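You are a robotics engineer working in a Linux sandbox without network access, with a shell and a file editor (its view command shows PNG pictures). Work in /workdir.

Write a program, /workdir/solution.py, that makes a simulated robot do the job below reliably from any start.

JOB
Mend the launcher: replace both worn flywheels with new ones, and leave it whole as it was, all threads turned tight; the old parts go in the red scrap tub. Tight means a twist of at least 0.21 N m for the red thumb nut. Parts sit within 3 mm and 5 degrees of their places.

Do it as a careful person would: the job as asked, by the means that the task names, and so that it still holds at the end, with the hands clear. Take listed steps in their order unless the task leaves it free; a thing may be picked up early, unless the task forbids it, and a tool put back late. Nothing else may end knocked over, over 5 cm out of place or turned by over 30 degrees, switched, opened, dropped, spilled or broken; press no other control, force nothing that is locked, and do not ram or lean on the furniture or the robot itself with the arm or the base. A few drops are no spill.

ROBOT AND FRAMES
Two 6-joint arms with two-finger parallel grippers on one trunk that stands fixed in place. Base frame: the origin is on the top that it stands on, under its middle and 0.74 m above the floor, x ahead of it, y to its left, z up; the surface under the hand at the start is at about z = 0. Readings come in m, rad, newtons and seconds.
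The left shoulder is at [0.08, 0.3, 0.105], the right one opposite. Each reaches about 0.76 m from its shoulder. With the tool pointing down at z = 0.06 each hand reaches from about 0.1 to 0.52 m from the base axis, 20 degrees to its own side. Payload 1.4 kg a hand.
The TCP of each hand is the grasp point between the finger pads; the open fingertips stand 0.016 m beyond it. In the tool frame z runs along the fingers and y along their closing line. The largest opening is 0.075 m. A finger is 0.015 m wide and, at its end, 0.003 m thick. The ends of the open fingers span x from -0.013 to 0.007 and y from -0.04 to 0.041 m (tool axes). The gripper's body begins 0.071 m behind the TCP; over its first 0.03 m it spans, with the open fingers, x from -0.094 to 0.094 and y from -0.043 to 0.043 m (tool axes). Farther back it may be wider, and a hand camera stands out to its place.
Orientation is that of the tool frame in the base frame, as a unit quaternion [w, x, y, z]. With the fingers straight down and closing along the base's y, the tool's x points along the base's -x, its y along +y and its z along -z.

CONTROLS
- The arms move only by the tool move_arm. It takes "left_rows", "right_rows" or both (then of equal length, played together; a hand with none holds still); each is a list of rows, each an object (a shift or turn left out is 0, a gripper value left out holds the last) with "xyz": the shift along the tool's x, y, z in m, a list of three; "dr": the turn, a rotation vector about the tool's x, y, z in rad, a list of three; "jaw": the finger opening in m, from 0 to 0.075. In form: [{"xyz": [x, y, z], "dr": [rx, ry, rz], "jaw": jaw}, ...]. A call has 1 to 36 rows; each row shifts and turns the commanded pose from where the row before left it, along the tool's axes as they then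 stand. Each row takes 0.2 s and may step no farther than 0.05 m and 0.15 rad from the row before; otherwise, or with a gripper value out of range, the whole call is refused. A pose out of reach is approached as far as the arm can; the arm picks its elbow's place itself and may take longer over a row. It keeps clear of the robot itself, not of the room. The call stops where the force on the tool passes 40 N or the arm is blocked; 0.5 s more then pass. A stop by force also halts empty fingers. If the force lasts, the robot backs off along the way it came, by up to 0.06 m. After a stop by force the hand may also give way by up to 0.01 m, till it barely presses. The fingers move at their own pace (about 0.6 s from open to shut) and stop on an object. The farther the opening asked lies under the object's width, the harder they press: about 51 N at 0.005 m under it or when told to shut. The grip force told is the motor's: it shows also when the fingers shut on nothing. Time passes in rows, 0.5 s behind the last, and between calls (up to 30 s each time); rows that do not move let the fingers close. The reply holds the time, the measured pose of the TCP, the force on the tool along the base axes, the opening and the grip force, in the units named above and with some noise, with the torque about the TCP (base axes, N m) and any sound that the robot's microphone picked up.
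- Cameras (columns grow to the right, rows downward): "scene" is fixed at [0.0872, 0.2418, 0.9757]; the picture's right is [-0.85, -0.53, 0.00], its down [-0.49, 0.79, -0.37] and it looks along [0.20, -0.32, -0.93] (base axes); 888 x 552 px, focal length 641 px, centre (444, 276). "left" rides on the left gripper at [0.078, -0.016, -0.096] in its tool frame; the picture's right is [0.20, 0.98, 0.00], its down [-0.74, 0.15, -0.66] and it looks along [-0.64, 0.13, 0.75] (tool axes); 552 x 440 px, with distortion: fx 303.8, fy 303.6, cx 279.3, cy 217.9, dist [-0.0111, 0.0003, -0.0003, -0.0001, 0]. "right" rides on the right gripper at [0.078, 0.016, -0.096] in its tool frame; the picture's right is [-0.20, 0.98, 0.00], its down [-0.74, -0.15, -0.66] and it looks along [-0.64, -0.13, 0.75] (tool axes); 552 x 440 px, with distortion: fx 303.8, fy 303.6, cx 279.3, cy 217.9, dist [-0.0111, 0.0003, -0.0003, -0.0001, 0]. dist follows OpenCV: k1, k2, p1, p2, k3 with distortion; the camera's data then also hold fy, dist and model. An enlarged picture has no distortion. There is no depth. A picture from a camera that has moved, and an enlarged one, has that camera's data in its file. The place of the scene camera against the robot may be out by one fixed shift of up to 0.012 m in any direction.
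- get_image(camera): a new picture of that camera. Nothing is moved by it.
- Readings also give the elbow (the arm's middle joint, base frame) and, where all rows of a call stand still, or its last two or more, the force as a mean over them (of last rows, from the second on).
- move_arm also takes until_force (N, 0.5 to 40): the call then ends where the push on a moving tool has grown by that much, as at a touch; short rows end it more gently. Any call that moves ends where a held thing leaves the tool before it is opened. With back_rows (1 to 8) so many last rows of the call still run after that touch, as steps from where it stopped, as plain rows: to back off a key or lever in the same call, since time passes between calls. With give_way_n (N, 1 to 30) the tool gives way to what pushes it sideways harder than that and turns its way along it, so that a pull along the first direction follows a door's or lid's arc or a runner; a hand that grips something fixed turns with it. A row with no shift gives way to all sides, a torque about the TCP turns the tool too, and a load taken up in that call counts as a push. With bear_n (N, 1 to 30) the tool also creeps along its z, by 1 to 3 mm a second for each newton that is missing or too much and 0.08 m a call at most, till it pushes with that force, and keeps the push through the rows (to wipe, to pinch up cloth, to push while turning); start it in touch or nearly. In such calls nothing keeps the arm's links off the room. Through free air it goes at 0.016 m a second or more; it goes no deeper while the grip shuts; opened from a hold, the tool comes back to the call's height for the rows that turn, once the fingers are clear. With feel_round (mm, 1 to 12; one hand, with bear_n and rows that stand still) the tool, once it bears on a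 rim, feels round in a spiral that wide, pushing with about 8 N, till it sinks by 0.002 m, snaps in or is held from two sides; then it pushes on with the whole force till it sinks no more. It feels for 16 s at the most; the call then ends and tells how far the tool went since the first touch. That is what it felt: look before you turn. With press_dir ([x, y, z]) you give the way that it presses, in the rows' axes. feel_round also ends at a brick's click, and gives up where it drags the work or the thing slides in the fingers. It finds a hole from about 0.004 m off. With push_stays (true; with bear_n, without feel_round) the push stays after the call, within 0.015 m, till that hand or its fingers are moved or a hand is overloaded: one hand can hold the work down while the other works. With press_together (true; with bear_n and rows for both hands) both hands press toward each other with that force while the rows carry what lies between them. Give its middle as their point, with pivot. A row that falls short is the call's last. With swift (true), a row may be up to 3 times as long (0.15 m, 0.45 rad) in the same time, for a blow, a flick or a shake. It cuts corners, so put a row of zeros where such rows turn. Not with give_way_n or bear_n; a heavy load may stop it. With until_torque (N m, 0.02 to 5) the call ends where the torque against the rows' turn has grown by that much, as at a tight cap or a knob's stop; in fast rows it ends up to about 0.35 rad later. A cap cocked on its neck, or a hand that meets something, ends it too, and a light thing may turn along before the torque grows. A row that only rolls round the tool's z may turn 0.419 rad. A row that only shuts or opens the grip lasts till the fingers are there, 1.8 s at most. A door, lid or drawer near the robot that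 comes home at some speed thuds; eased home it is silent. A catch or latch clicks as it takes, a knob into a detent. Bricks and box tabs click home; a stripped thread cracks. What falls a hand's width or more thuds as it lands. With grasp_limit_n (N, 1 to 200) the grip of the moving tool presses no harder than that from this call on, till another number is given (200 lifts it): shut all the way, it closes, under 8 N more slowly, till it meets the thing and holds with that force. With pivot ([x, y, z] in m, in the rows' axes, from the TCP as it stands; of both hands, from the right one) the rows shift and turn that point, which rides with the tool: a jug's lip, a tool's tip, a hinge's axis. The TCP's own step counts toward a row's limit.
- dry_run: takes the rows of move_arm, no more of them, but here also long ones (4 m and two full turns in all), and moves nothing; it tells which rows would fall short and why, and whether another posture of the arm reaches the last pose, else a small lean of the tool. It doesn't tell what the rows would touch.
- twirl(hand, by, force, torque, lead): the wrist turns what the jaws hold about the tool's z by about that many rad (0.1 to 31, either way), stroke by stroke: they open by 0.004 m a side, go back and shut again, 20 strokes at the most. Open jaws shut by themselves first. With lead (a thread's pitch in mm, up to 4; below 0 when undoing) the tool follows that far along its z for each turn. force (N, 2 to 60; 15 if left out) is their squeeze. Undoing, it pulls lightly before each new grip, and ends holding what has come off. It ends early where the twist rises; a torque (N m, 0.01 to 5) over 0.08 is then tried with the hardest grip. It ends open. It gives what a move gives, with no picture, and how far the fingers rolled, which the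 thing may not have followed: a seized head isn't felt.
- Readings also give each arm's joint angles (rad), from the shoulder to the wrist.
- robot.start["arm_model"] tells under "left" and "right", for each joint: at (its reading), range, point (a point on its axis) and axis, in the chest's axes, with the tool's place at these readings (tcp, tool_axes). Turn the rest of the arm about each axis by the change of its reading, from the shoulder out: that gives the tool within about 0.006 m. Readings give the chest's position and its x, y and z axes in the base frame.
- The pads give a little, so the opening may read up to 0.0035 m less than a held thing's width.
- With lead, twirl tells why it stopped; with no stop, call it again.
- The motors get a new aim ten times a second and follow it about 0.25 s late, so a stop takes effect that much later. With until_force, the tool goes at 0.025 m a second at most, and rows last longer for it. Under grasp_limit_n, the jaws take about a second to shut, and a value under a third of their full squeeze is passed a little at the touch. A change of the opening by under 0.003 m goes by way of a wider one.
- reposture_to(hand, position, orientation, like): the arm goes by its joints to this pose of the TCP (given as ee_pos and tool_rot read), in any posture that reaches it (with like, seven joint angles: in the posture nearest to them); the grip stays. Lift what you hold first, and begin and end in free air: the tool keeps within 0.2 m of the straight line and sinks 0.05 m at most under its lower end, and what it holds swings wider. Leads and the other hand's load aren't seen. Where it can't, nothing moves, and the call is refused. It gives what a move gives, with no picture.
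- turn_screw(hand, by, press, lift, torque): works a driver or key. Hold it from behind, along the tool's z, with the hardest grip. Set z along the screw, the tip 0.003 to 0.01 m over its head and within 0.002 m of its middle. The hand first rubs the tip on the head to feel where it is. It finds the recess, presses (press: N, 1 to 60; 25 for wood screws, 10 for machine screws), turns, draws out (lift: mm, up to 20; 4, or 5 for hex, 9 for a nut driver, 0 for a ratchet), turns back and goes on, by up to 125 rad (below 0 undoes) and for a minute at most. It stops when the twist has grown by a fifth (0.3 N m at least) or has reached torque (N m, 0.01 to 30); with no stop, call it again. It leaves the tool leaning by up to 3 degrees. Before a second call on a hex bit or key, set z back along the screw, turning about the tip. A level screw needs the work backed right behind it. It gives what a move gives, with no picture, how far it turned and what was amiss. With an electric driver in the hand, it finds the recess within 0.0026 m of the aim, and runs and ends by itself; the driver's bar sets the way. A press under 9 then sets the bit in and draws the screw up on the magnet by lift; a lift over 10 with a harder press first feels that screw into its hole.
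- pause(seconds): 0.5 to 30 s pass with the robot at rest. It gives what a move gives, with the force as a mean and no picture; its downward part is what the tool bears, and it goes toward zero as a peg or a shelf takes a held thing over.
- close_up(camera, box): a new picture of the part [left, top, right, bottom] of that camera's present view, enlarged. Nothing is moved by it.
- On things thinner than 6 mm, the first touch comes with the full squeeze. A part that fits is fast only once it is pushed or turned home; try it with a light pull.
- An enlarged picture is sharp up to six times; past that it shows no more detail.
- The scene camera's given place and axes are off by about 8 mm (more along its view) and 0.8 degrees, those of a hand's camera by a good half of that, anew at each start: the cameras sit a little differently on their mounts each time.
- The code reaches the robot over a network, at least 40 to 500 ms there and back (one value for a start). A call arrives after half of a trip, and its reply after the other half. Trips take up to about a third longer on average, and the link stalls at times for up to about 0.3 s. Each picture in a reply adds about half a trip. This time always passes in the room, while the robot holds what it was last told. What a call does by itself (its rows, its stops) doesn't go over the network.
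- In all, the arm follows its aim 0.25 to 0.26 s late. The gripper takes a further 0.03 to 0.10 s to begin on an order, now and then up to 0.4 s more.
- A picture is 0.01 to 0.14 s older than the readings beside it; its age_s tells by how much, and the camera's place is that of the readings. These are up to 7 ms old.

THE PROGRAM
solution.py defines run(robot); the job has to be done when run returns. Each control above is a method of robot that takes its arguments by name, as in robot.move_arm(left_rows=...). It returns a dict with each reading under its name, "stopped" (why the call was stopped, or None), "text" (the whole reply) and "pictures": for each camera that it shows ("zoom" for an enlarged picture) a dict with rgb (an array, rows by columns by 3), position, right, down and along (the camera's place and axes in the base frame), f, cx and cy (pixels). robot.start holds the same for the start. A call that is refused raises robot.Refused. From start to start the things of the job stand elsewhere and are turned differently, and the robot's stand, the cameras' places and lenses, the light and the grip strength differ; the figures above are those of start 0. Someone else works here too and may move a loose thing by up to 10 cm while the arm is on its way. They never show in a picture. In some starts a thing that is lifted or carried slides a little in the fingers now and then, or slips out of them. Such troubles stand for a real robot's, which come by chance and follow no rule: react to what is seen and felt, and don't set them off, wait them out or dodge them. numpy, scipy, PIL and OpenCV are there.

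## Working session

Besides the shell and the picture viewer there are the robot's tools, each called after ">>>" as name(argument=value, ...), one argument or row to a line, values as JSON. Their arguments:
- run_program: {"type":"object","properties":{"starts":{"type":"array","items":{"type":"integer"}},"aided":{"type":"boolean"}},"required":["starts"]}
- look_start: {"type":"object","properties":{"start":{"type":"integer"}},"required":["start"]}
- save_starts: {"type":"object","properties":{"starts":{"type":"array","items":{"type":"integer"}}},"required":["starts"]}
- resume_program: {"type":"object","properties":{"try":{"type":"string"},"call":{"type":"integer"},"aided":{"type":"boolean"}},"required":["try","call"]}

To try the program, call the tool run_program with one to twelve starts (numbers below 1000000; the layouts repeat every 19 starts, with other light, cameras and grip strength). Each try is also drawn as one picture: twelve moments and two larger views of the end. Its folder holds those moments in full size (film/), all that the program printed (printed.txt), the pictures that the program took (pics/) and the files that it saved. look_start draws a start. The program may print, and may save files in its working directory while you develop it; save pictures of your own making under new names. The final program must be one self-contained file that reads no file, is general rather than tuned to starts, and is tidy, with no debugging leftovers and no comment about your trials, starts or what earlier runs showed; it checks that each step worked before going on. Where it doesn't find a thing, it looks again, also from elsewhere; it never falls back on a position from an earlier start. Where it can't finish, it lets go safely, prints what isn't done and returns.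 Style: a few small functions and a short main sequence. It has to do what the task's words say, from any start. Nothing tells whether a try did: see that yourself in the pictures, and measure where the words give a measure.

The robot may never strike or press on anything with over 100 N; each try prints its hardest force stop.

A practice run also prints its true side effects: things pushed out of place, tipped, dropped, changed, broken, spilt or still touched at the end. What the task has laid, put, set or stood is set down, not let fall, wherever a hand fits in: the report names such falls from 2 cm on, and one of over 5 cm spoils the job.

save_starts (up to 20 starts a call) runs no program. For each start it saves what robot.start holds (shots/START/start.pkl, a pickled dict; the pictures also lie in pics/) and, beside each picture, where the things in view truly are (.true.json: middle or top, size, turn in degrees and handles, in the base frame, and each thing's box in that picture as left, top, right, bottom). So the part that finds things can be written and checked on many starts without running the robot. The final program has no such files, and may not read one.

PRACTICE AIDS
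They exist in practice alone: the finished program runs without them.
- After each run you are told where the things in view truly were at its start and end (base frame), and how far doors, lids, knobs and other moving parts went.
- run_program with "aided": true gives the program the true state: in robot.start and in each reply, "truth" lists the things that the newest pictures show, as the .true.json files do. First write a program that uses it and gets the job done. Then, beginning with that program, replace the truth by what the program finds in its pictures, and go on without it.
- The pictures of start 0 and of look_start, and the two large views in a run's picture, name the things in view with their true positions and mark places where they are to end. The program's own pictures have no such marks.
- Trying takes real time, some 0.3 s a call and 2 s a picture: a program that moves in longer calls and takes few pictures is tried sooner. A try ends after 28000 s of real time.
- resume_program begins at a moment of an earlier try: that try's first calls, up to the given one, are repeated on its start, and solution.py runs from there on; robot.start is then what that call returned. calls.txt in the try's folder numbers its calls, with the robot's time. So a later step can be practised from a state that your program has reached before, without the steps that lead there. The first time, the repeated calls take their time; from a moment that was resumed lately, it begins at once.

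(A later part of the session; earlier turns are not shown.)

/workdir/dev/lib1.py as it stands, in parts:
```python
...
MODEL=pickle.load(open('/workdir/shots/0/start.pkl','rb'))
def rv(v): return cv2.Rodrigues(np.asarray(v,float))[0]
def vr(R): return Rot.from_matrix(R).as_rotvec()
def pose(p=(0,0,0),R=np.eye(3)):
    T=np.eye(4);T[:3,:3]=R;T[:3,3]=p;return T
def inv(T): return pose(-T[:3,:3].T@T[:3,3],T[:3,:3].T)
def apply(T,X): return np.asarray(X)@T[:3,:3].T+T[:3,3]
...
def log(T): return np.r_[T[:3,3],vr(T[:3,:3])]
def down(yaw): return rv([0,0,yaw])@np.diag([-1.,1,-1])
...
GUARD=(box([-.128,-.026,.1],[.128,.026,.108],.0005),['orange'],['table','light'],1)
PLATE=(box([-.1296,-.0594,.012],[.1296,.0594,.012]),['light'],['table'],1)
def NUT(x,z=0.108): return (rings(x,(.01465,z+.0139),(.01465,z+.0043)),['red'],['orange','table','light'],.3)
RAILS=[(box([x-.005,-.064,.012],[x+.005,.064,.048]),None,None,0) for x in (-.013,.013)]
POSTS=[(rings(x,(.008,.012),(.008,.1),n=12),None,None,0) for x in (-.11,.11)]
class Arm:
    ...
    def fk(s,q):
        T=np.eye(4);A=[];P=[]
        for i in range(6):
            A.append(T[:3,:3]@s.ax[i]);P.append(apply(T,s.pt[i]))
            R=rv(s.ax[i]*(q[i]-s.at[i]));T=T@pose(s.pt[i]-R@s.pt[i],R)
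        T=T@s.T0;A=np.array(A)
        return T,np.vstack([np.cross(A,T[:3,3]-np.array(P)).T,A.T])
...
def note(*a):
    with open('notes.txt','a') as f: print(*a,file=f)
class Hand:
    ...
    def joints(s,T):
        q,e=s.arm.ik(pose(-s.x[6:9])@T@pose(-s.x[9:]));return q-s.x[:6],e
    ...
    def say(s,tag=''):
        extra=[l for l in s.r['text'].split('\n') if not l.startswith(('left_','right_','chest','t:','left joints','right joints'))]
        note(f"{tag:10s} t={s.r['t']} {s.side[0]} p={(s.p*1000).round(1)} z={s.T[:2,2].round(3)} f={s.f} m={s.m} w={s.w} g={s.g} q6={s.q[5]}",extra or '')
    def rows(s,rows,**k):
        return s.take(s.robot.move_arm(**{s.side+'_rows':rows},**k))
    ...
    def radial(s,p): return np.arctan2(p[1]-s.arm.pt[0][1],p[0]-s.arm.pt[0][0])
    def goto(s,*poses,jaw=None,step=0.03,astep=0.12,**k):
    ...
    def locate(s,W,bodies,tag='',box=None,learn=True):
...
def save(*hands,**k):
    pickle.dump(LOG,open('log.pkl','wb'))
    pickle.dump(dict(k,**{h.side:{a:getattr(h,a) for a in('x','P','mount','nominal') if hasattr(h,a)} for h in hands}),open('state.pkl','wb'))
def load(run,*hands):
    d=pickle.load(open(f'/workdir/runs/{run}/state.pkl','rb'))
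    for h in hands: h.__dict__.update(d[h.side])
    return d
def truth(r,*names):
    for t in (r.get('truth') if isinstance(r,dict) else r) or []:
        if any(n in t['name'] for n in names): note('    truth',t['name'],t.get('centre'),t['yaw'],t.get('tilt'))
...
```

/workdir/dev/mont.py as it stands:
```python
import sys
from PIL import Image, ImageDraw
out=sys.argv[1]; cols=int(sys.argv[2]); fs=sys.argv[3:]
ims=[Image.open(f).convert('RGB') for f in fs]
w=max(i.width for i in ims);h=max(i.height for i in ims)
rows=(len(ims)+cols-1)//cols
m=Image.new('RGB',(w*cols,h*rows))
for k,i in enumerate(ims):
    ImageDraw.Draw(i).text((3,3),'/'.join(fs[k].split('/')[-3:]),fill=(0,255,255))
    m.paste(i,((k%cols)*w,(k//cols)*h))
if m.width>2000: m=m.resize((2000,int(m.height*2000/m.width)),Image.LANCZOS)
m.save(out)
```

```bash
cd /workdir; cut -c1-220 runs/007_start0/notes.txt; ls runs/007_start0/pics | head -30; python3 dev/mont.py /tmp/a.png 3 $(ls runs/007_start0/pics/*zoom*.png | tail -6)
```

```text
  locate e left e [-0.3 -0.3  0.5] [ 0.08 -0.03  0.19] 218 273 p [227.7 198.  125.1]
at         t=12.8 l p=[227.7 198.  125.1] z=[-0.003 -0.001] f=[-0.6 -0.9  0. ] m=[0.   0.01 0.04] w=0.0501 g=0.0 q6=0.012 ['3.40 times; it has an f, cx and cy of its own']
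back       t=14.7 l p=[230.8 189.8 129.2] z=[ 0.003 -0.025] f=[ 2.9 -1.8  1.7] m=[-0.02  0.02  0.03] w=0.0501 g=0.1 q6=-1.279 
grip       t=16.5 l p=[225.5 193.1 128.7] z=[-0.021 -0.016] f=[ 0.9 -0.4  2.3] m=[0.09 0.06 0.02] w=0.0283 g=24.6 q6=-1.283 
roll       t=17.4 l p=[225.9 193.4 128.8] z=[-0.017 -0.015] f=[-1.   1.3 -0.9] m=[-0.06  0.1  -0.09] w=0.0283 g=24.9 q6=-1.255 
roll       t=18.2 l p=[226.3 193.1 128.9] z=[-0.014 -0.016] f=[-1.2  1.6 -1.1] m=[ 0.05  0.23 -0.07] w=0.0283 g=25.1 q6=-1.211 
roll       t=19.1 l p=[226.3 193.  128.9] z=[-0.011 -0.022] f=[-2.8  0.7 -0.5] m=[ 0.11 -0.01 -0.08] w=0.0283 g=24.2 q6=-1.159 
roll       t=20.0 l p=[226.8 193.3 128.9] z=[-0.012 -0.018] f=[-2.3  1.8  0. ] m=[-0.13 -0.14 -0.11] w=0.0283 g=24.9 q6=-1.11 
roll       t=20.9 l p=[227.1 193.3 128.8] z=[-0.006 -0.016] f=[-0.8 -0.4  1.4] m=[ 0.04  0.13 -0.09] w=0.0283 g=24.8 q6=-1.063 
roll       t=21.7 l p=[227.3 193.3 128.8] z=[-0.007 -0.019] f=[-2.2 -0.1  0.8] m=[ 0.07  0.11 -0.08] w=0.0283 g=24.1 q6=-1.023 
rolled     t=23.8 l p=[231.8 204.2 128.9] z=[0.036 0.024] f=[2.6 2.1 9. ] m=[-0.07 -0.03 -0.05] w=0.0283 g=24.6 q6=1.285 
    truth launcher base [0.213, 0.09, 0.062] -98.0 0
    truth red thumb nut [0.229, 0.199, 0.116] 71.0 0
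    truth red thumb nut [0.198, -0.019, 0.115] -98.0 0
open       t=25.0 l p=[228.2 203.6 125.9] z=[0.013 0.021] f=[ 0.7 -1.   2.7] m=[-0.01 -0.02 -0.03] w=0.0423 g=0.0 q6=1.288 
back       t=27.4 l p=[230.2 191.8 128.3] z=[-0.005 -0.026] f=[ 2.5 -1.8  1.4] m=[0.06 0.   0.02] w=0.0423 g=0.1 q6=-1.286 
grip       t=29.0 l p=[226.2 194.  128.3] z=[-0.017 -0.015] f=[1.  0.9 2.1] m=[ 0.03  0.13 -0.02] w=0.0283 g=22.8 q6=-1.286 
rolled     t=31.3 l p=[231.8 202.9 128.7] z=[0.033 0.022] f=[6.3 1.8 9.4] m=[ 0.08  0.31 -0.09] w=0.0283 g=22.7 q6=1.292 
    truth launcher base [0.214, 0.09, 0.062] -98.0 0
    truth red thumb nut [0.229, 0.199, 0.116] -116.0 0
    truth red thumb nut [0.198, -0.019, 0.115] -98.0 0
open       t=32.6 l p=[226.5 203.5 123.5] z=[-0.002  0.019] f=[1.4 0.5 1.5] m=[ 0.03 -0.06  0.02] w=0.0423 g=0.0 q6=1.297 
back       t=34.8 l p=[231.3 190.9 128.6] z=[-0.003 -0.025] f=[1.  1.7 0.3] m=[-0.03 -0.04  0.05] w=0.0423 g=0.7 q6=-1.285 
grip       t=36.3 l p=[225.9 192.9 127.6] z=[-0.018 -0.016] f=[ 0.   0.4 -0.2] m=[ 0.06  0.05 -0.03] w=0.0286 g=22.1 q6=-1.283 
rolled     t=38.6 l p=[232.9 205.1 128. ] z=[0.037 0.027] f=[2.  1.5 2.5] m=[-0.1  -0.17 -0.09] w=0.0283 g=20.6 q6=1.29 
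    truth launcher base [0.214, 0.09, 0.062] -98.0 0
    truth red thumb nut [0.23, 0.199, 0.117] 54.0 0
    truth red thumb nut [0.198, -0.019, 0.115] -98.0 0
open       t=39.9 l p=[229.  202.8 126. ] z=[0.007 0.02 ] f=[1.7 0.6 2.4] m=[ 0.04 -0.03 -0.06] w=0.0423 g=0.1 q6=1.293 
back       t=42.1 l p=[231.9 190.9 128.5] z=[-0.003 -0.025] f=[-0.9  1.  -1.2] m=[-0.02 -0.06  0.03] w=0.0423 g=0.1 q6=-1.286 
grip       t=43.8 l p=[227.  193.2 128.3] z=[-0.015 -0.018] f=[0.  0.1 0.6] m=[0.   0.   0.03] w=0.0283 g=23.3 q6=-1.286 
rolled     t=46.0 l p=[233.2 204.5 128.7] z=[0.035 0.026] f=[1.6 1.2 4.4] m=[-0.15 -0.18 -0.04] w=0.0283 g=22.6 q6=1.285 
    truth launcher base [0.214, 0.09, 0.062] -98.0 0
    truth red thumb nut [0.23, 0.199, 0.117] -136.0 0
    truth red thumb nut [0.198, -0.019, 0.115] -98.0 0
open       t=47.3 l p=[227.  204.2 123.4] z=[0.006 0.026] f=[-0.2  0.4  0.2] m=[ 0.04 -0.05 -0.02] w=0.0423 g=0.0 q6=1.3 
back       t=49.5 l p=[231.  190.  128.7] z=[-0.    -0.026] f=[ 2.1 -0.8  1.7] m=[ 0.   -0.03  0.03] w=0.0423 g=0.0 q6=-1.283 
grip       t=51.0 l p=[226.9 193.2 128.8] z=[-0.011 -0.016] f=[0.1 0.4 0.7] m=[0.01 0.21 0.02] w=0.0283 g=21.0 q6=-1.285 
rolled     t=53.2 l p=[233.7 204.1 128.8] z=[0.039 0.023] f=[3.1 0.6 6.8] m=[ 0.02 -0.04 -0.06] w=0.0283 g=20.9 q6=1.286 
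    truth launcher base [0.214, 0.09, 0.062] -98.0 0
    truth red thumb nut [0.231, 0.199, 0.118] 36.0 0
    truth red thumb nut [0.198, -0.019, 0.115] -98.0 0
open       t=54.5 l p=[227.2 203.7 123.6] z=[0.001 0.022] f=[-0.1 -0.1  0.4] m=[ 0.03 -0.05 -0.04] w=0.0423 g=0.0 q6=1.292 
back       t=56.7 l p=[231.9 191.4 128.9] z=[ 0.002 -0.029] f=[ 2.2 -1.4  1.8] m=[-0.01 -0.03  0.08] w=0.0423 g=0.0 q6=-1.29 
grip       t=58.2 l p=[227.3 193.4 128.6] z=[-0.016 -0.017] f=[-0.4  0.3  0.7] m=[-0.02 -0.07  0.02] w=0.0286 g=23.3 q6=-1.288 
rolled     t=60.5 l p=[234.1 204.6 129.2] z=[0.041 0.024] f=[1.2 1.6 4.3] m=[ 0.01 -0.08 -0.09] w=0.0286 g=22.3 q6=1.292 
    truth launcher base [0.215, 0.09, 0.062] -99.0 0
    truth red thumb nut [0.231, 0.199, 0.119] -152.0 0
    truth red thumb nut [0.198, -0.019, 0.115] -99.0 0
open       t=61.8 l p=[226.5 204.1 123.4] z=[0.006 0.021] f=[0.5 3.  1.8] m=[-0.04 -0.1   0.01] w=0.0426 g=0.0 q6=1.297 
back       t=64.0 l p=[231.4 190.2 128.2] z=[ 0.003 -0.027] f=[ 2.7 -0.1  1.7] m=[-0.02 -0.02  0.05] w=0.0426 g=0.0 q6=-1.283 
  locate e left e [-0.7 -1.8 -0.9] [-0.02 -0.46 -0.55] 120 239 p [229.4 190.8 129.6]
at         t=64.0 l p=[229.4 190.8 129.6] z=[-0.    -0.032] f=[ 2.7 -0.1  1.7] m=[-0.02 -0.02  0.05] w=0.0426 g=0.0 q6=-1.283 
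018_zoom.json
018_zoom.png
019_left.json
019_left.png
031_zoom.json
031_zoom.png
037_zoom.json
037_zoom.png
044_zoom.json
044_zoom.png
050_zoom.json
050_zoom.png
056_zoom.json
056_zoom.png
062_zoom.json
062_zoom.png
066_left.json
066_left.png
```

View /tmp/a.png

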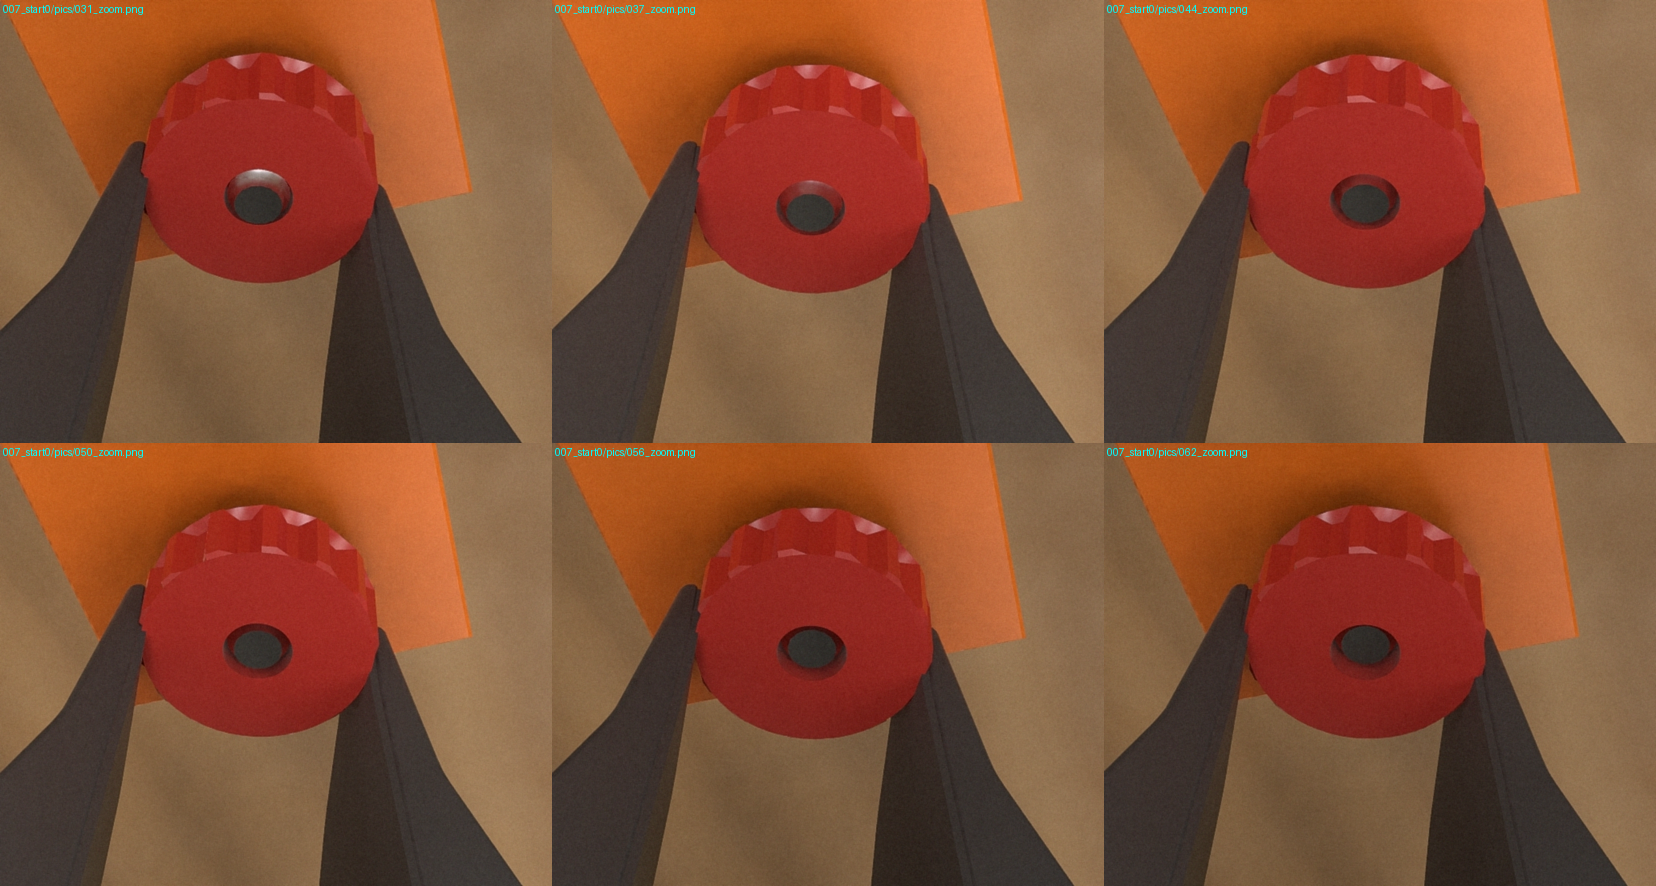

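```bash
cd /workdir; cat > /tmp/t.py <<'EOF'
exec(open('dev/lib1.py').read())
L=pickle.load(open('runs/007_start0/log.pkl','rb'))
A=Arm(MODEL,'left')
print(MODEL['arm_model']['left'])
for l in L:
    print(l['q'],l['read'][:3,3],vr(l['read'][:3,:3]@down(0).T),'fk',A.fk(l['q'])[0][:3,3],vr(A.fk(l['q'])[0][:3,:3]@down(0).T))
    print('T',l['T'][:3,3],vr(l['T'][:3,:3]@down(0).T))
print(pickle.load(open('runs/007_start0/state.pkl','rb'))['left']['x'])
EOF
python3 /tmp/t.py; sed -n 1,40p runs/007_start0/calls.txt; cat runs/007_start0/pics/062_zoom.json
```

```text
{'at': [0.00698, 0.43738, 0.0, 1.32785, 1.39836, 1.56853, 0.00803], 'range': [[-2.58309, 3.01942], [-1.53589, 2.05949], [0.0, 0.0], [0.03491, 3.05433], [-1.53589, 1.53589], [0.03491, 3.10669], [-2.05949, 2.05949]], 'point': [[0.06, 0.3, -0.0409], [0.08, 0.2998, 0.0], [0.08, 0.2998, 0.0], [0.1918, 0.299, 0.2392], [0.4438, 0.2973, 0.2507], [0.4816, 0.297, 0.1759], [0.4414, 0.2972, 0.1414]], 'axis': [[0.0, 0.0, -1.0], [0.0071, 1.0, 0.0], [0.0, 0.0, 0.0], [0.0071, 1.0, 0.0], [0.0071, 1.0, 0.0], [0.9997, -0.0071, -0.022], [0.022, 0.0021, 0.9998]], 'slides': [False, False, False, False, False, False, False], 'tcp': [0.3945, 0.2969, 0.0114], 'tool_axes': [[-0.9998, -0.0009, 0.022], [-0.0009, 1.0, -0.0021], [-0.022, -0.0021, -0.9998]]}
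[ 0.476 -0.061  1.892  1.391  1.501  0.012] [0.2257 0.2007 0.1279] [-0.0485  0.0969 -0.4604] fk [0.2259 0.2007 0.128 ] [-0.0487  0.0957 -0.4609]
T [0.2276 0.1984 0.1255] [-0.0006  0.003  -0.5459]
[ 0.677 -0.195  1.991  1.407  1.485 -1.283] [0.2284 0.2004 0.1256] [-0.118   0.0378 -1.9563] fk [0.2284 0.2002 0.1258] [-0.1181  0.0389 -1.9555]
T [0.2314 0.1902 0.1282] [-0.014  -0.0289 -2.0467]
[ 0.0214 -0.006  -0.0087 -0.0642  0.0686 -0.061  -0.0179 -0.0026 -0.0013 -0.0002 -0.0002 -0.    ]
1 0.1 s get_image
2 1.8 s move_arm
3 1.9 s get_image
4 3.5 s move_arm
5 6.0 s move_arm
6 6.1 s get_image
7 8.5 s move_arm
8 8.6 s get_image
9 10.0 s move_arm
10 10.1 s get_image
11 11.3 s move_arm
12 11.4 s get_image
13 12.4 s move_arm
14 12.6 s get_image
15 12.8 s close_up
16 13.0 s get_image
17 14.7 s move_arm
18 16.5 s move_arm
19 17.4 s move_arm
20 18.2 s move_arm
21 19.1 s move_arm
22 20.0 s move_arm
23 20.9 s move_arm
24 21.7 s move_arm
25 23.8 s move_arm
26 23.9 s close_up
27 25.0 s move_arm
28 27.4 s move_arm
29 29.0 s move_arm
30 31.3 s move_arm
31 31.5 s close_up
32 32.6 s move_arm
33 34.8 s move_arm
34 36.3 s move_arm
35 38.6 s move_arm
36 38.7 s close_up
37 39.9 s move_arm
38 42.1 s move_arm
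39 43.8 s move_arm
40 46.0 s move_arm
{"position": [0.2152, 0.1303, 0.2295], "right": [-0.9438, 0.3277, 0.0447], "down": [0.2812, 0.724, 0.6299], "along": [0.1742, 0.607, -0.7754], "f": 1032.6, "cx": 273.5, "cy": 299.2, "age_s": 0.025}
```

```bash
cd /workdir; cat >> dev/lib1.py <<'EOF'
def nominal(s,T): return s.arm.fk(s.joints(inv(s.fix)@T)[0])[0]
def path(s,A,poses,step=0.03,astep=0.12):
    A=nominal(s,A);rows=[]
    for T in poses:
        if np.isscalar(T): rows.append({'jaw':T});continue
        B=nominal(s,T)
        d=B[:3,3]-A[:3,3];w=vr(A[:3,:3].T@B[:3,:3]);n=max(1,int(np.ceil(max(np.linalg.norm(d)/step,np.linalg.norm(w)/astep))))
        rows+=[{'xyz':((A[:3,:3]@rv(w*i/n)).T@d/n).tolist(),'dr':(w/n).tolist()} for i in range(n)]
        A=B
    return rows
Hand.path=path
EOF
cat > dev/e6.py <<'EOF'
def run(robot):
    L=Hand(robot,'left');R=Hand(robot,'right');W=load('007_start0',L,R)['W']
    try:
        H=L;W=pose([0.2145,0.09,0],rv([0,0,np.radians(-98.5)]))
        B=[NUT(-.11,.1118),NUT(.11),GUARD]+RAILS+POSTS+[PLATE]
        n=apply(W,[-.11,0,.122]);yaw=H.radial(n);z=.1297
        def P(a,z): return pose([n[0],n[1],z],down(yaw+a))
        S=2.1
        H.goto(P(-S,z));H.say('start');H.locate(W,B,'e')
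        H.goto(P(-S,z));H.say('start')
        for k in range(20):
            dz=0.00125*2*S/6.283
            fw=[P(a,z+dz*(a+S)/2/S) for a in np.linspace(-S,S,11)[1:]]
            r=H.rows(H.path(P(-S,z),[0.0]+fw,astep=0.44),swift=True,grasp_limit_n=15);H.say('rolled');truth(r,'nut','launcher base');z+=dz
            H.rows(H.path(P(S,z),[P(S,z+0.008)]));H.say('pull')
            r=robot.close_up(camera='left',box=[180,110,380,280]);truth(r,'nut','launcher base')
            nz=max(t['centre'][2] for t in r['truth'] if 'nut' in t['name'])
            if nz>z-0.0105+0.003:break
            H.rows(H.path(P(S,z+0.008),[P(S,z),0.042]+[P(a,z) for a in np.linspace(S,-S,11)[1:]],astep=0.44),swift=True);H.say('back')
    finally: save(L,R,W=W)
EOF
cat dev/lib1.py dev/e6.py > solution.py; tail -3 runs/007_start0/calls.txt
```

```text
52 61.8 s move_arm
53 64.0 s move_arm
54 64.2 s get_image
```

>>> resume_program(
  try="007_start0",
  call=53,
  aided=true,
)

```text
start 0: the program ran to its end; ended at 105 s after 22 calls; force stops 0; side effects: bl nut0 is still touched; picture: runs/008_start0/film.png
truly, at the start (base frame, m): launcher base middle [0.213, 0.09, 0.062], turned -98.0 degrees; wheel guard middle [0.213, 0.09, 0.104], turned -98.0 degrees; new flywheel middle [0.403, -0.105, 0.01], turned -115.0 degrees; new flywheel middle [0.414, 0.004, 0.01], turned -38.0 degrees; red thumb nut middle [0.228, 0.199, 0.115], turned -98.0 degrees; red thumb nut middle [0.198, -0.019, 0.115], turned -98.0 degrees; worn flywheel middle [0.22, 0.14, 0.069], turned -98.0 degrees; worn flywheel middle [0.206, 0.039, 0.069], turned -98.0 degrees; red scrap tub top [0.332, -0.245, 0.004], turned -90.0 degrees; scrap tub middle [0.332, -0.245, 0.018], turned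 -90.0 degrees; drum gear middle [0.422, -0.405, 0.018], turned -79.0 degrees; double gear middle [0.337, -0.415, 0.01], turned -73.0 degrees; steel axle middle [0.252, -0.42, 0.035], turned -90.0 degrees; double gear middle [0.412, -0.495, 0.01], turned -56.0 degrees; crank pinion middle [0.332, -0.5, 0.028], turned -90.0 degrees; axle block middle [0.252, -0.465, 0.011], turned -90.0 degrees
truly, at the end (base frame, m): launcher base middle [0.215, 0.09, 0.062], turned -99.0 degrees; wheel guard middle [0.215, 0.09, 0.104], turned -99.0 degrees; new flywheel middle [0.403, -0.105, 0.01], turned -115.0 degrees; new flywheel middle [0.414, 0.004, 0.01], turned -38.0 degrees; red thumb nut middle [0.23, 0.2, 0.13], turned -33.0 degrees; red thumb nut middle [0.198, -0.019, 0.115], turned -99.0 degrees; worn flywheel middle [0.222, 0.141, 0.069], turned -99.0 degrees; worn flywheel middle [0.207, 0.04, 0.069], turned -99.0 degrees; red scrap tub top [0.332, -0.245, 0.004], turned -90.0 degrees; scrap tub middle [0.332, -0.245, 0.018], turned -90.0 degrees; drum gear middle [0.422, -0.405, 0.018], turned -79.0 degrees; double gear middle [0.337, -0.415, 0.01], turned -73.0 degrees; steel axle middle [0.252, -0.42, 0.035], turned -90.0 degrees; steel axle middle [0.252, -0.45, 0.035], turned -90.0 degrees; double gear middle [0.412, -0.495, 0.01], turned -56.0 degrees; crank pinion middle [0.332, -0.5, 0.028], turned -90.0 degrees
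```

```bash
cd /workdir; cut -c1-200 runs/008_start0/notes.txt | grep -v "0.198, -0.019"; python3 dev/mont.py /tmp/a.png 3 $(ls runs/008_start0/pics/*zoom*.png | tail -6)
```

```text
start      t=65.7 l p=[229.8 197.4 130.4] z=[-0.004 -0.003] f=[ 3.  -1.6  2.3] m=[-0.01  0.07  0.07] w=0.0426 g=0.0 q6=-1.906 
  locate e left e [-0.4  0.7  1.2] [ 0.09 -0.19 -0.21] 172 288 p [229.7 196.6 129.3]
start      t=66.8 l p=[229.2 199.7 129.2] z=[-0.004 -0.002] f=[ 0.9 -1.3  1.6] m=[-0.03  0.02 -0.01] w=0.0426 g=0.0 q6=-1.909 
rolled     t=70.5 l p=[230.5 199.9 130.3] z=[-0.004 -0.   ] f=[ 0.7 -1.6  1. ] m=[ 0.01 -0.18 -0.11] w=0.0294 g=8.9 q6=1.881 
    truth launcher base [0.215, 0.09, 0.062] -99.0 0
    truth red thumb nut [0.231, 0.199, 0.119] 87.0 0
pull       t=71.8 l p=[229.5 199.8 130.3] z=[-0.013  0.003] f=[-1.   1.  -4.4] m=[-0.12 -0.04 -0.1 ] w=0.0291 g=14.0 q6=1.894 
    truth launcher base [0.215, 0.09, 0.062] -99.0 0
    truth red thumb nut [0.231, 0.199, 0.119] 88.0 0
back       t=75.3 l p=[232.  199.8 131.6] z=[-0.001  0.003] f=[-1.8  0.7 -2.3] m=[-0.05 -0.04  0.05] w=0.0423 g=0.0 q6=-1.902 
rolled     t=79.0 l p=[230.6 199.2 132. ] z=[ 0.002 -0.006] f=[1.5 0.3 1.1] m=[ 0.08 -0.05 -0.06] w=0.0294 g=11.4 q6=1.88 
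    truth launcher base [0.215, 0.09, 0.062] -99.0 0
    truth red thumb nut [0.231, 0.199, 0.12] -33.0 0
pull       t=79.8 l p=[229.2 199.1 132.2] z=[-0.009 -0.004] f=[-1.3 -0.8 -4.1] m=[-0.12 -0.04 -0.05] w=0.0294 g=10.1 q6=1.892 
    truth launcher base [0.215, 0.09, 0.062] -99.0 0
    truth red thumb nut [0.231, 0.199, 0.12] -32.0 0
back       t=83.1 l p=[230.5 200.2 131.7] z=[0.002 0.002] f=[ 1.9 -1.7  1.7] m=[-0.04 -0.05  0.05] w=0.0423 g=0.0 q6=-1.904 
rolled     t=87.1 l p=[230.8 199.9 131.3] z=[-0.006 -0.001] f=[ 1.1 -0.9  0.8] m=[ 0.02 -0.17 -0.09] w=0.0294 g=9.9 q6=1.883 
    truth launcher base [0.215, 0.09, 0.062] -99.0 0
    truth red thumb nut [0.231, 0.199, 0.121] -153.0 0
pull       t=88.0 l p=[229.2 199.5 131.8] z=[-0.016 -0.   ] f=[-2.  -0.6 -7.6] m=[-0.11  0.01 -0.08] w=0.0294 g=9.8 q6=1.894 
    truth launcher base [0.215, 0.09, 0.062] -99.0 0
    truth red thumb nut [0.231, 0.199, 0.121] -153.0 0
back       t=91.5 l p=[232.1 200.4 132.6] z=[-0.003  0.005] f=[-0.8 -0.9 -0.1] m=[-0.05 -0.03  0.04] w=0.0423 g=0.0 q6=-1.902 
rolled     t=95.3 l p=[230.4 198.8 133.4] z=[-0.002 -0.005] f=[ 2.3 -1.5 -1.4] m=[-0.01 -0.01 -0.07] w=0.0294 g=9.6 q6=1.883 
    truth launcher base [0.215, 0.09, 0.062] -99.0 0
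    truth red thumb nut [0.231, 0.199, 0.122] 86.0 0
pull       t=96.2 l p=[229.2 199.1 134. ] z=[-0.01  -0.006] f=[-1.3 -0.1 -8. ] m=[-0.12 -0.03 -0.08] w=0.0294 g=9.2 q6=1.894 
    truth launcher base [0.215, 0.09, 0.062] -99.0 0
    truth red thumb nut [0.231, 0.199, 0.122] 87.0 0
back       t=99.7 l p=[230.5 200.5 133.1] z=[ 0.002 -0.   ] f=[ 0.8 -2.2  2.1] m=[-0.04 -0.04  0.07] w=0.0423 g=0.0 q6=-1.902 
rolled     t=103.5 l p=[230.5 199.5 134.7] z=[ 0.002 -0.012] f=[ 1.3 -0.3  1.5] m=[ 0.04 -0.04 -0.03] w=0.0294 g=9.4 q6=1.887 
    truth launcher base [0.215, 0.09, 0.062] -99.0 0
    truth red thumb nut [0.231, 0.199, 0.124] -33.0 1
pull       t=104.4 l p=[229.7 200.7 141.1] z=[ 0.001 -0.007] f=[-1.3 -0.7 -2.2] m=[-0.06 -0.02  0.  ] w=0.0294 g=9.3 q6=1.89 
    truth launcher base [0.215, 0.09, 0.062] -99.0 0
    truth red thumb nut [0.23, 0.2, 0.13] -33.0 1
```

View /tmp/a.png

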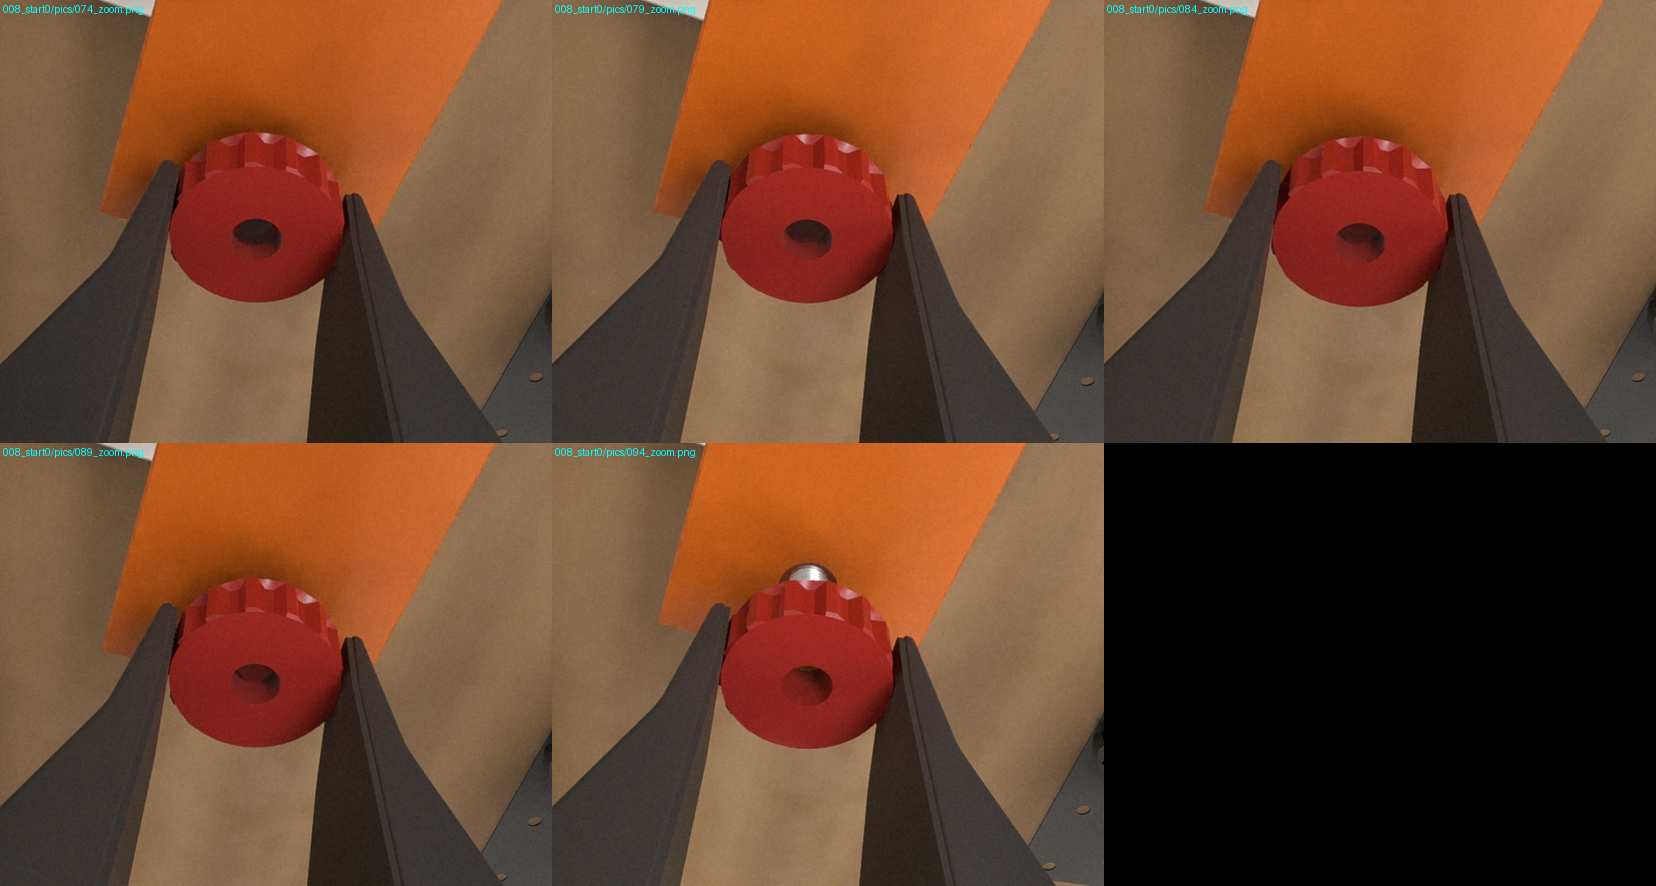

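```bash
cd /workdir; cat > dev/e7.py <<'EOF'
def run(robot):
    L=Hand(robot,'left');R=Hand(robot,'right');W=load('008_start0',L,R)['W']
    try:
        H=L;n=apply(W,[-.11,0,.122]);yaw=H.radial(n)
        def P(a,z): return pose([n[0],n[1],z],down(yaw+a))
        def zoom():
            r=robot.close_up(camera='left',box=[180,90,380,260]);truth(r,'nut','launcher base');return r
        S=2.1;z=0.141
        H.rows(H.path(P(S,z),[P(S,0.165)]));H.say('up');zoom()
        H.rows(H.path(P(S,.165),[P(S,0.150)]));H.say('dn');zoom()
        H.rows(H.path(P(S,.150),[P(S,0.130)],step=0.005));H.say('dn');zoom();z=0.130
        for k in range(14):
            dz=-0.00125*2*S/6.283
            fw=[P(a,z+dz*(S-a)/2/S) for a in np.linspace(S,-S,31)[1:]]
            r=H.rows(H.path(P(S,z),fw,astep=0.145),until_torque=0.15);H.say('rolled');truth(r,'nut','launcher base');z+=dz
            if r['stopped']:break
            H.rows(H.path(P(-S,z),[0.042]+[P(a,z) for a in np.linspace(-S,S,11)[1:]]+[0.0],astep=0.44),swift=True,grasp_limit_n=25);H.say('back')
        note(r['text'])
        r=H.rows([{}]*4);note(r['text']);zoom()
        for k in range(14):
            r=H.rows([{'dr':[0,0,0.02]},{},{}]);H.say('more');truth(r,'nut','launcher base')
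    finally: save(L,R,W=W)
EOF
cat dev/lib1.py dev/e7.py > solution.py; tail -3 runs/008_start0/calls.txt
```

```text
73 103.5 s move_arm
74 104.4 s move_arm
75 104.5 s close_up
```

>>> resume_program(
  try="008_start0",
  call=75,
  aided=true,
)

```text
start 0: the program ran to its end; ended at 140 s after 25 calls; force stops 0; side effects: bl guard is still touched; bl nut0 is still touched; picture: runs/009_start0/film.png
truly, at the start (base frame, m): launcher base middle [0.213, 0.09, 0.062], turned -98.0 degrees; wheel guard middle [0.213, 0.09, 0.104], turned -98.0 degrees; new flywheel middle [0.403, -0.105, 0.01], turned -115.0 degrees; new flywheel middle [0.414, 0.004, 0.01], turned -38.0 degrees; red thumb nut middle [0.228, 0.199, 0.115], turned -98.0 degrees; red thumb nut middle [0.198, -0.019, 0.115], turned -98.0 degrees; worn flywheel middle [0.22, 0.14, 0.069], turned -98.0 degrees; worn flywheel middle [0.206, 0.039, 0.069], turned -98.0 degrees; red scrap tub top [0.332, -0.245, 0.004], turned -90.0 degrees; scrap tub middle [0.332, -0.245, 0.018], turned -90.0 degrees; drum gear middle [0.422, -0.405, 0.018], turned -79.0 degrees; double gear middle [0.337, -0.415, 0.01], turned -73.0 degrees; steel axle middle [0.252, -0.42, 0.035], turned -90.0 degrees; double gear middle [0.412, -0.495, 0.01], turned -56.0 degrees; crank pinion middle [0.332, -0.5, 0.028], turned -90.0 degrees; axle block middle [0.252, -0.465, 0.011], turned -90.0 degrees
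truly, at the end (base frame, m): launcher base middle [0.215, 0.09, 0.062], turned -98.0 degrees; wheel guard middle [0.215, 0.09, 0.104], turned -98.0 degrees; new flywheel middle [0.403, -0.105, 0.01], turned -115.0 degrees; new flywheel middle [0.414, 0.004, 0.01], turned -38.0 degrees; red thumb nut middle [0.231, 0.199, 0.122], turned 170.0 degrees; red thumb nut middle [0.198, -0.018, 0.115], turned -98.0 degrees; worn flywheel middle [0.222, 0.141, 0.069], turned -98.0 degrees; worn flywheel middle [0.207, 0.04, 0.069], turned -98.0 degrees; red scrap tub top [0.332, -0.245, 0.004], turned -90.0 degrees; scrap tub middle [0.332, -0.245, 0.018], turned -90.0 degrees; drum gear middle [0.422, -0.405, 0.018], turned -79.0 degrees; double gear middle [0.337, -0.415, 0.01], turned -73.0 degrees; steel axle middle [0.252, -0.42, 0.035], turned -90.0 degrees; steel axle middle [0.252, -0.45, 0.035], turned -90.0 degrees; double gear middle [0.412, -0.495, 0.01], turned -56.0 degrees; crank pinion middle [0.332, -0.5, 0.028], turned -90.0 degrees
```

```bash
cd /workdir; cut -c1-260 runs/009_start0/notes.txt | grep -v "0.198, -0.019" | grep -v "^right"; python3 dev/mont.py /tmp/a.png 2 $(ls runs/009_start0/pics/*zoom*.png | tail -4)
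```

```text
up         t=105.4 l p=[229.4 200.9 150.3] z=[ 0.002 -0.006] f=[-2.1 -0.2 -2.7] m=[-0.06  0.    0.  ] w=0.0294 g=10.0 q6=1.892 ['left hand out of reach, approached as far as the arm can: row 1 (row 1: joint 4 at its end (1 is at the shoulder); short by 0.016 m
    truth launcher base [0.215, 0.09, 0.062] -99.0 0
    truth red thumb nut [0.23, 0.201, 0.139] -33.0 1
dn         t=106.5 l p=[230.7 199.8 137.4] z=[ 0.003 -0.008] f=[ 1.6 -0.1  2.1] m=[-0.03  0.02 -0.02] w=0.0294 g=9.5 q6=1.892 
    truth launcher base [0.215, 0.09, 0.062] -99.0 0
    truth red thumb nut [0.231, 0.2, 0.126] -33.0 2
dn         t=108.3 l p=[230.8 199.2 128.6] z=[ 0.028 -0.02 ] f=[-0.3  1.  10.7] m=[ 0.06 -0.07  0.05] w=0.0294 g=9.9 q6=1.892 
    truth launcher base [0.215, 0.09, 0.062] -99.0 0
    truth red thumb nut [0.231, 0.199, 0.122] -34.0 0
    truth red thumb nut [0.198, -0.018, 0.115] -99.0 0
rolled     t=115.3 l p=[231.9 200.4 127.7] z=[ 0.034 -0.009] f=[-2.7  0.  11.1] m=[-0.27 -0.21  0.06] w=0.0294 g=10.1 q6=-1.888 
    truth launcher base [0.215, 0.09, 0.062] -99.0 0
    truth red thumb nut [0.231, 0.199, 0.122] 86.0 0
    truth red thumb nut [0.198, -0.018, 0.115] -99.0 0
back       t=119.3 l p=[230.8 188.5 123.5] z=[ 0.011 -0.069] f=[-0.3 -3.2  3.1] m=[0.02 0.07 0.  ] w=0.0283 g=22.5 q6=1.887 
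rolled     t=120.7 l p=[227.5 187.7 124.1] z=[-0.01  -0.076] f=[1.3 0.1 1.8] m=[-0.03 -0.17 -0.06] w=0.0286 g=22.5 q6=1.663 ['stopped in row 3 (left hand): the torque grew by the amount asked; the commanded pose is now the measured one']
    truth launcher base [0.215, 0.09, 0.062] -98.0 0
    truth red thumb nut [0.231, 0.199, 0.122] -174.0 0
    truth red thumb nut [0.198, -0.018, 0.115] -98.0 0
t: 120.7
left_ee_pos: [0.2316, 0.1876, 0.1268]
left_tool_rot: [-0.078, -0.65, 0.756, -0.014]
left_contact_force: [1.3, 0.1, 1.8]
left_moment: [-0.03, -0.17, -0.06]
left_width: 0.0286
left_grip_force: 22.5
left_joint angles: [0.248, -0.257, 0.0, 2.073, 1.391, 1.426, 1.663]
left_elbow: [0.014, 0.3118, 0.36]
left joints allow a turn about the tool's z of: [4.014, -0.349]
chest position: [-0.0, -0.0001, 0.1051]
chest axes: [[1.0, 0.0, 0.0], [0.0, 1.0, 0.0], [0.0, 0.0, 1.0]]
stopped in row 3 (left hand): the torque grew by the amount asked; the commanded pose is now the measured one
t: 122.1
left_ee_pos: [0.2316, 0.1877, 0.1267]
left_tool_rot: [-0.077, -0.649, 0.756, -0.015]
left_contact_force: [0.7, -0.5, 1.6]
left_mean force: [1.41, -0.53, 0.84]
left_moment: [-0.04, -0.14, -0.03]
left_width: 0.0286
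left_grip_force: 22.3
left_joint angles: [0.248, -0.258, 0.0, 2.075, 1.389, 1.428, 1.662]
left_elbow: [0.014, 0.3118, 0.36]
left joints allow a turn about the tool's z of: [4.014, -0.349]
chest position: [-0.0, -0.0001, 0.1051]
chest axes: [[1.0, 0.0, 0.0], [0.0, 1.0, 0.0], [0.0, 0.0, 1.0]]
    truth launcher base [0.215, 0.09, 0.062] -98.0 0
    truth red thumb nut [0.231, 0.199, 0.122] -174.0 0
    truth red thumb nut [0.198, -0.018, 0.115] -98.0 0
more       t=123.6 l p=[227.4 187.9 124.1] z=[-0.007 -0.076] f=[-1.  -0.4  0. ] m=[0.02 0.02 0.05] w=0.0286 g=22.5 q6=1.656 
    truth launcher base [0.215, 0.09, 0.062] -98.0 0
    truth red thumb nut [0.231, 0.199, 0.122] -175.0 0
    truth red thumb nut [0.198, -0.018, 0.115] -98.0 0
more       t=124.8 l p=[227.  187.7 124. ] z=[-0.006 -0.075] f=[-0.4 -0.6 -0.6] m=[-0.12 -0.19  0.05] w=0.0286 g=21.5 q6=1.637 
    truth launcher base [0.215, 0.09, 0.062] -98.0 0
    truth red thumb nut [0.231, 0.199, 0.122] -176.0 0
    truth red thumb nut [0.198, -0.018, 0.115] -98.0 0
more       t=126.1 l p=[226.7 187.7 124.2] z=[-0.006 -0.076] f=[-0.9  0.  -1.7] m=[-0.03 -0.07  0.05] w=0.0283 g=21.8 q6=1.618 
    truth launcher base [0.215, 0.09, 0.062] -98.0 0
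    truth red thumb nut [0.231, 0.199, 0.122] -177.0 0
    truth red thumb nut [0.198, -0.018, 0.115] -98.0 0
more       t=127.3 l p=[226.5 187.6 124.1] z=[-0.004 -0.078] f=[-1.  -0.3 -0.2] m=[0.06 0.11 0.06] w=0.0283 g=21.7 q6=1.602 
    truth launcher base [0.215, 0.09, 0.062] -98.0 0
    truth red thumb nut [0.231, 0.199, 0.122] -178.0 0
    truth red thumb nut [0.198, -0.018, 0.115] -98.0 0
more       t=128.6 l p=[226.4 187.8 124.1] z=[-0.006 -0.076] f=[-1.3  0.9 -0.8] m=[0.   0.05 0.09] w=0.0283 g=21.8 q6=1.587 
    truth launcher base [0.215, 0.09, 0.062] -98.0 0
    truth red thumb nut [0.231, 0.199, 0.122] -179.0 0
    truth red thumb nut [0.198, -0.018, 0.115] -98.0 0
more       t=129.8 l p=[226.  187.5 123.9] z=[-0.01  -0.076] f=[ 0.2 -0.2 -0.3] m=[-0.06  0.04  0.11] w=0.0283 g=21.9 q6=1.564 
    truth launcher base [0.215, 0.09, 0.062] -98.0 0
    truth red thumb nut [0.231, 0.199, 0.122] 179.0 0
    truth red thumb nut [0.198, -0.018, 0.115] -98.0 0
more       t=131.2 l p=[226.  188.  123.9] z=[-0.006 -0.077] f=[-0.6 -0.9  0.4] m=[0.12 0.19 0.06] w=0.0283 g=22.0 q6=1.548 
    truth launcher base [0.215, 0.09, 0.062] -98.0 0
    truth red thumb nut [0.231, 0.199, 0.122] 178.0 0
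    truth red thumb nut [0.198, -0.018, 0.115] -98.0 0
more       t=132.4 l p=[225.6 187.7 123.8] z=[-0.009 -0.075] f=[-1.1  0.6  0.1] m=[0.05 0.09 0.05] w=0.0283 g=21.8 q6=1.531 
    truth launcher base [0.215, 0.09, 0.062] -98.0 0
    truth red thumb nut [0.231, 0.199, 0.122] 177.0 0
    truth red thumb nut [0.198, -0.018, 0.115] -98.0 0
more       t=133.7 l p=[225.4 188.1 124. ] z=[-0.006 -0.076] f=[ 0.4 -0.7  0.9] m=[0.13 0.13 0.05] w=0.0283 g=21.5 q6=1.51 
    truth launcher base [0.215, 0.09, 0.062] -98.0 0
    truth red thumb nut [0.231, 0.199, 0.122] 176.0 0
    truth red thumb nut [0.198, -0.018, 0.115] -98.0 0
more       t=134.9 l p=[225.1 188.1 124.1] z=[-0.011 -0.077] f=[0.1 0.1 1.9] m=[0.17 0.11 0.06] w=0.0283 g=21.7 q6=1.48 
    truth launcher base [0.215, 0.09, 0.062] -98.0 0
    truth red thumb nut [0.231, 0.199, 0.122] 174.0 0
    truth red thumb nut [0.198, -0.018, 0.115] -98.0 0
more       t=136.2 l p=[224.9 188.1 124.1] z=[-0.009 -0.077] f=[-0.4 -0.2  0. ] m=[0.14 0.13 0.05] w=0.0283 g=21.9 q6=1.47 
    truth launcher base [0.215, 0.09, 0.062] -98.0 0
    truth red thumb nut [0.231, 0.199, 0.122] 174.0 0
    truth red thumb nut [0.198, -0.018, 0.115] -98.0 0
more       t=137.4 l p=[224.9 188.6 123.8] z=[-0.009 -0.077] f=[-1.5 -1.4  0.1] m=[0.13 0.13 0.02] w=0.0283 g=21.5 q6=1.443 
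    truth launcher base [0.215, 0.09, 0.062] -98.0 0
    truth red thumb nut [0.231, 0.199, 0.122] 172.0 0
    truth red thumb nut [0.198, -0.018, 0.115] -98.0 0
more       t=138.6 l p=[224.5 188.2 123.8] z=[-0.01  -0.076] f=[-4.   0.3 -1.1] m=[0.05 0.02 0.04] w=0.0283 g=21.7 q6=1.431 
    truth launcher base [0.215, 0.09, 0.062] -98.0 0
    truth red thumb nut [0.231, 0.199, 0.122] 171.0 0
    truth red thumb nut [0.198, -0.018, 0.115] -98.0 0
more       t=140.1 l p=[224.5 188.7 123.8] z=[-0.011 -0.08 ] f=[-1.  -1.5  2.2] m=[0.15 0.16 0.11] w=0.0283 g=21.4 q6=1.41 
    truth launcher base [0.215, 0.09, 0.062] -98.0 0
    truth red thumb nut [0.231, 0.199, 0.122] 170.0 0
    truth red thumb nut [0.198, -0.018, 0.115] -98.0 0
```

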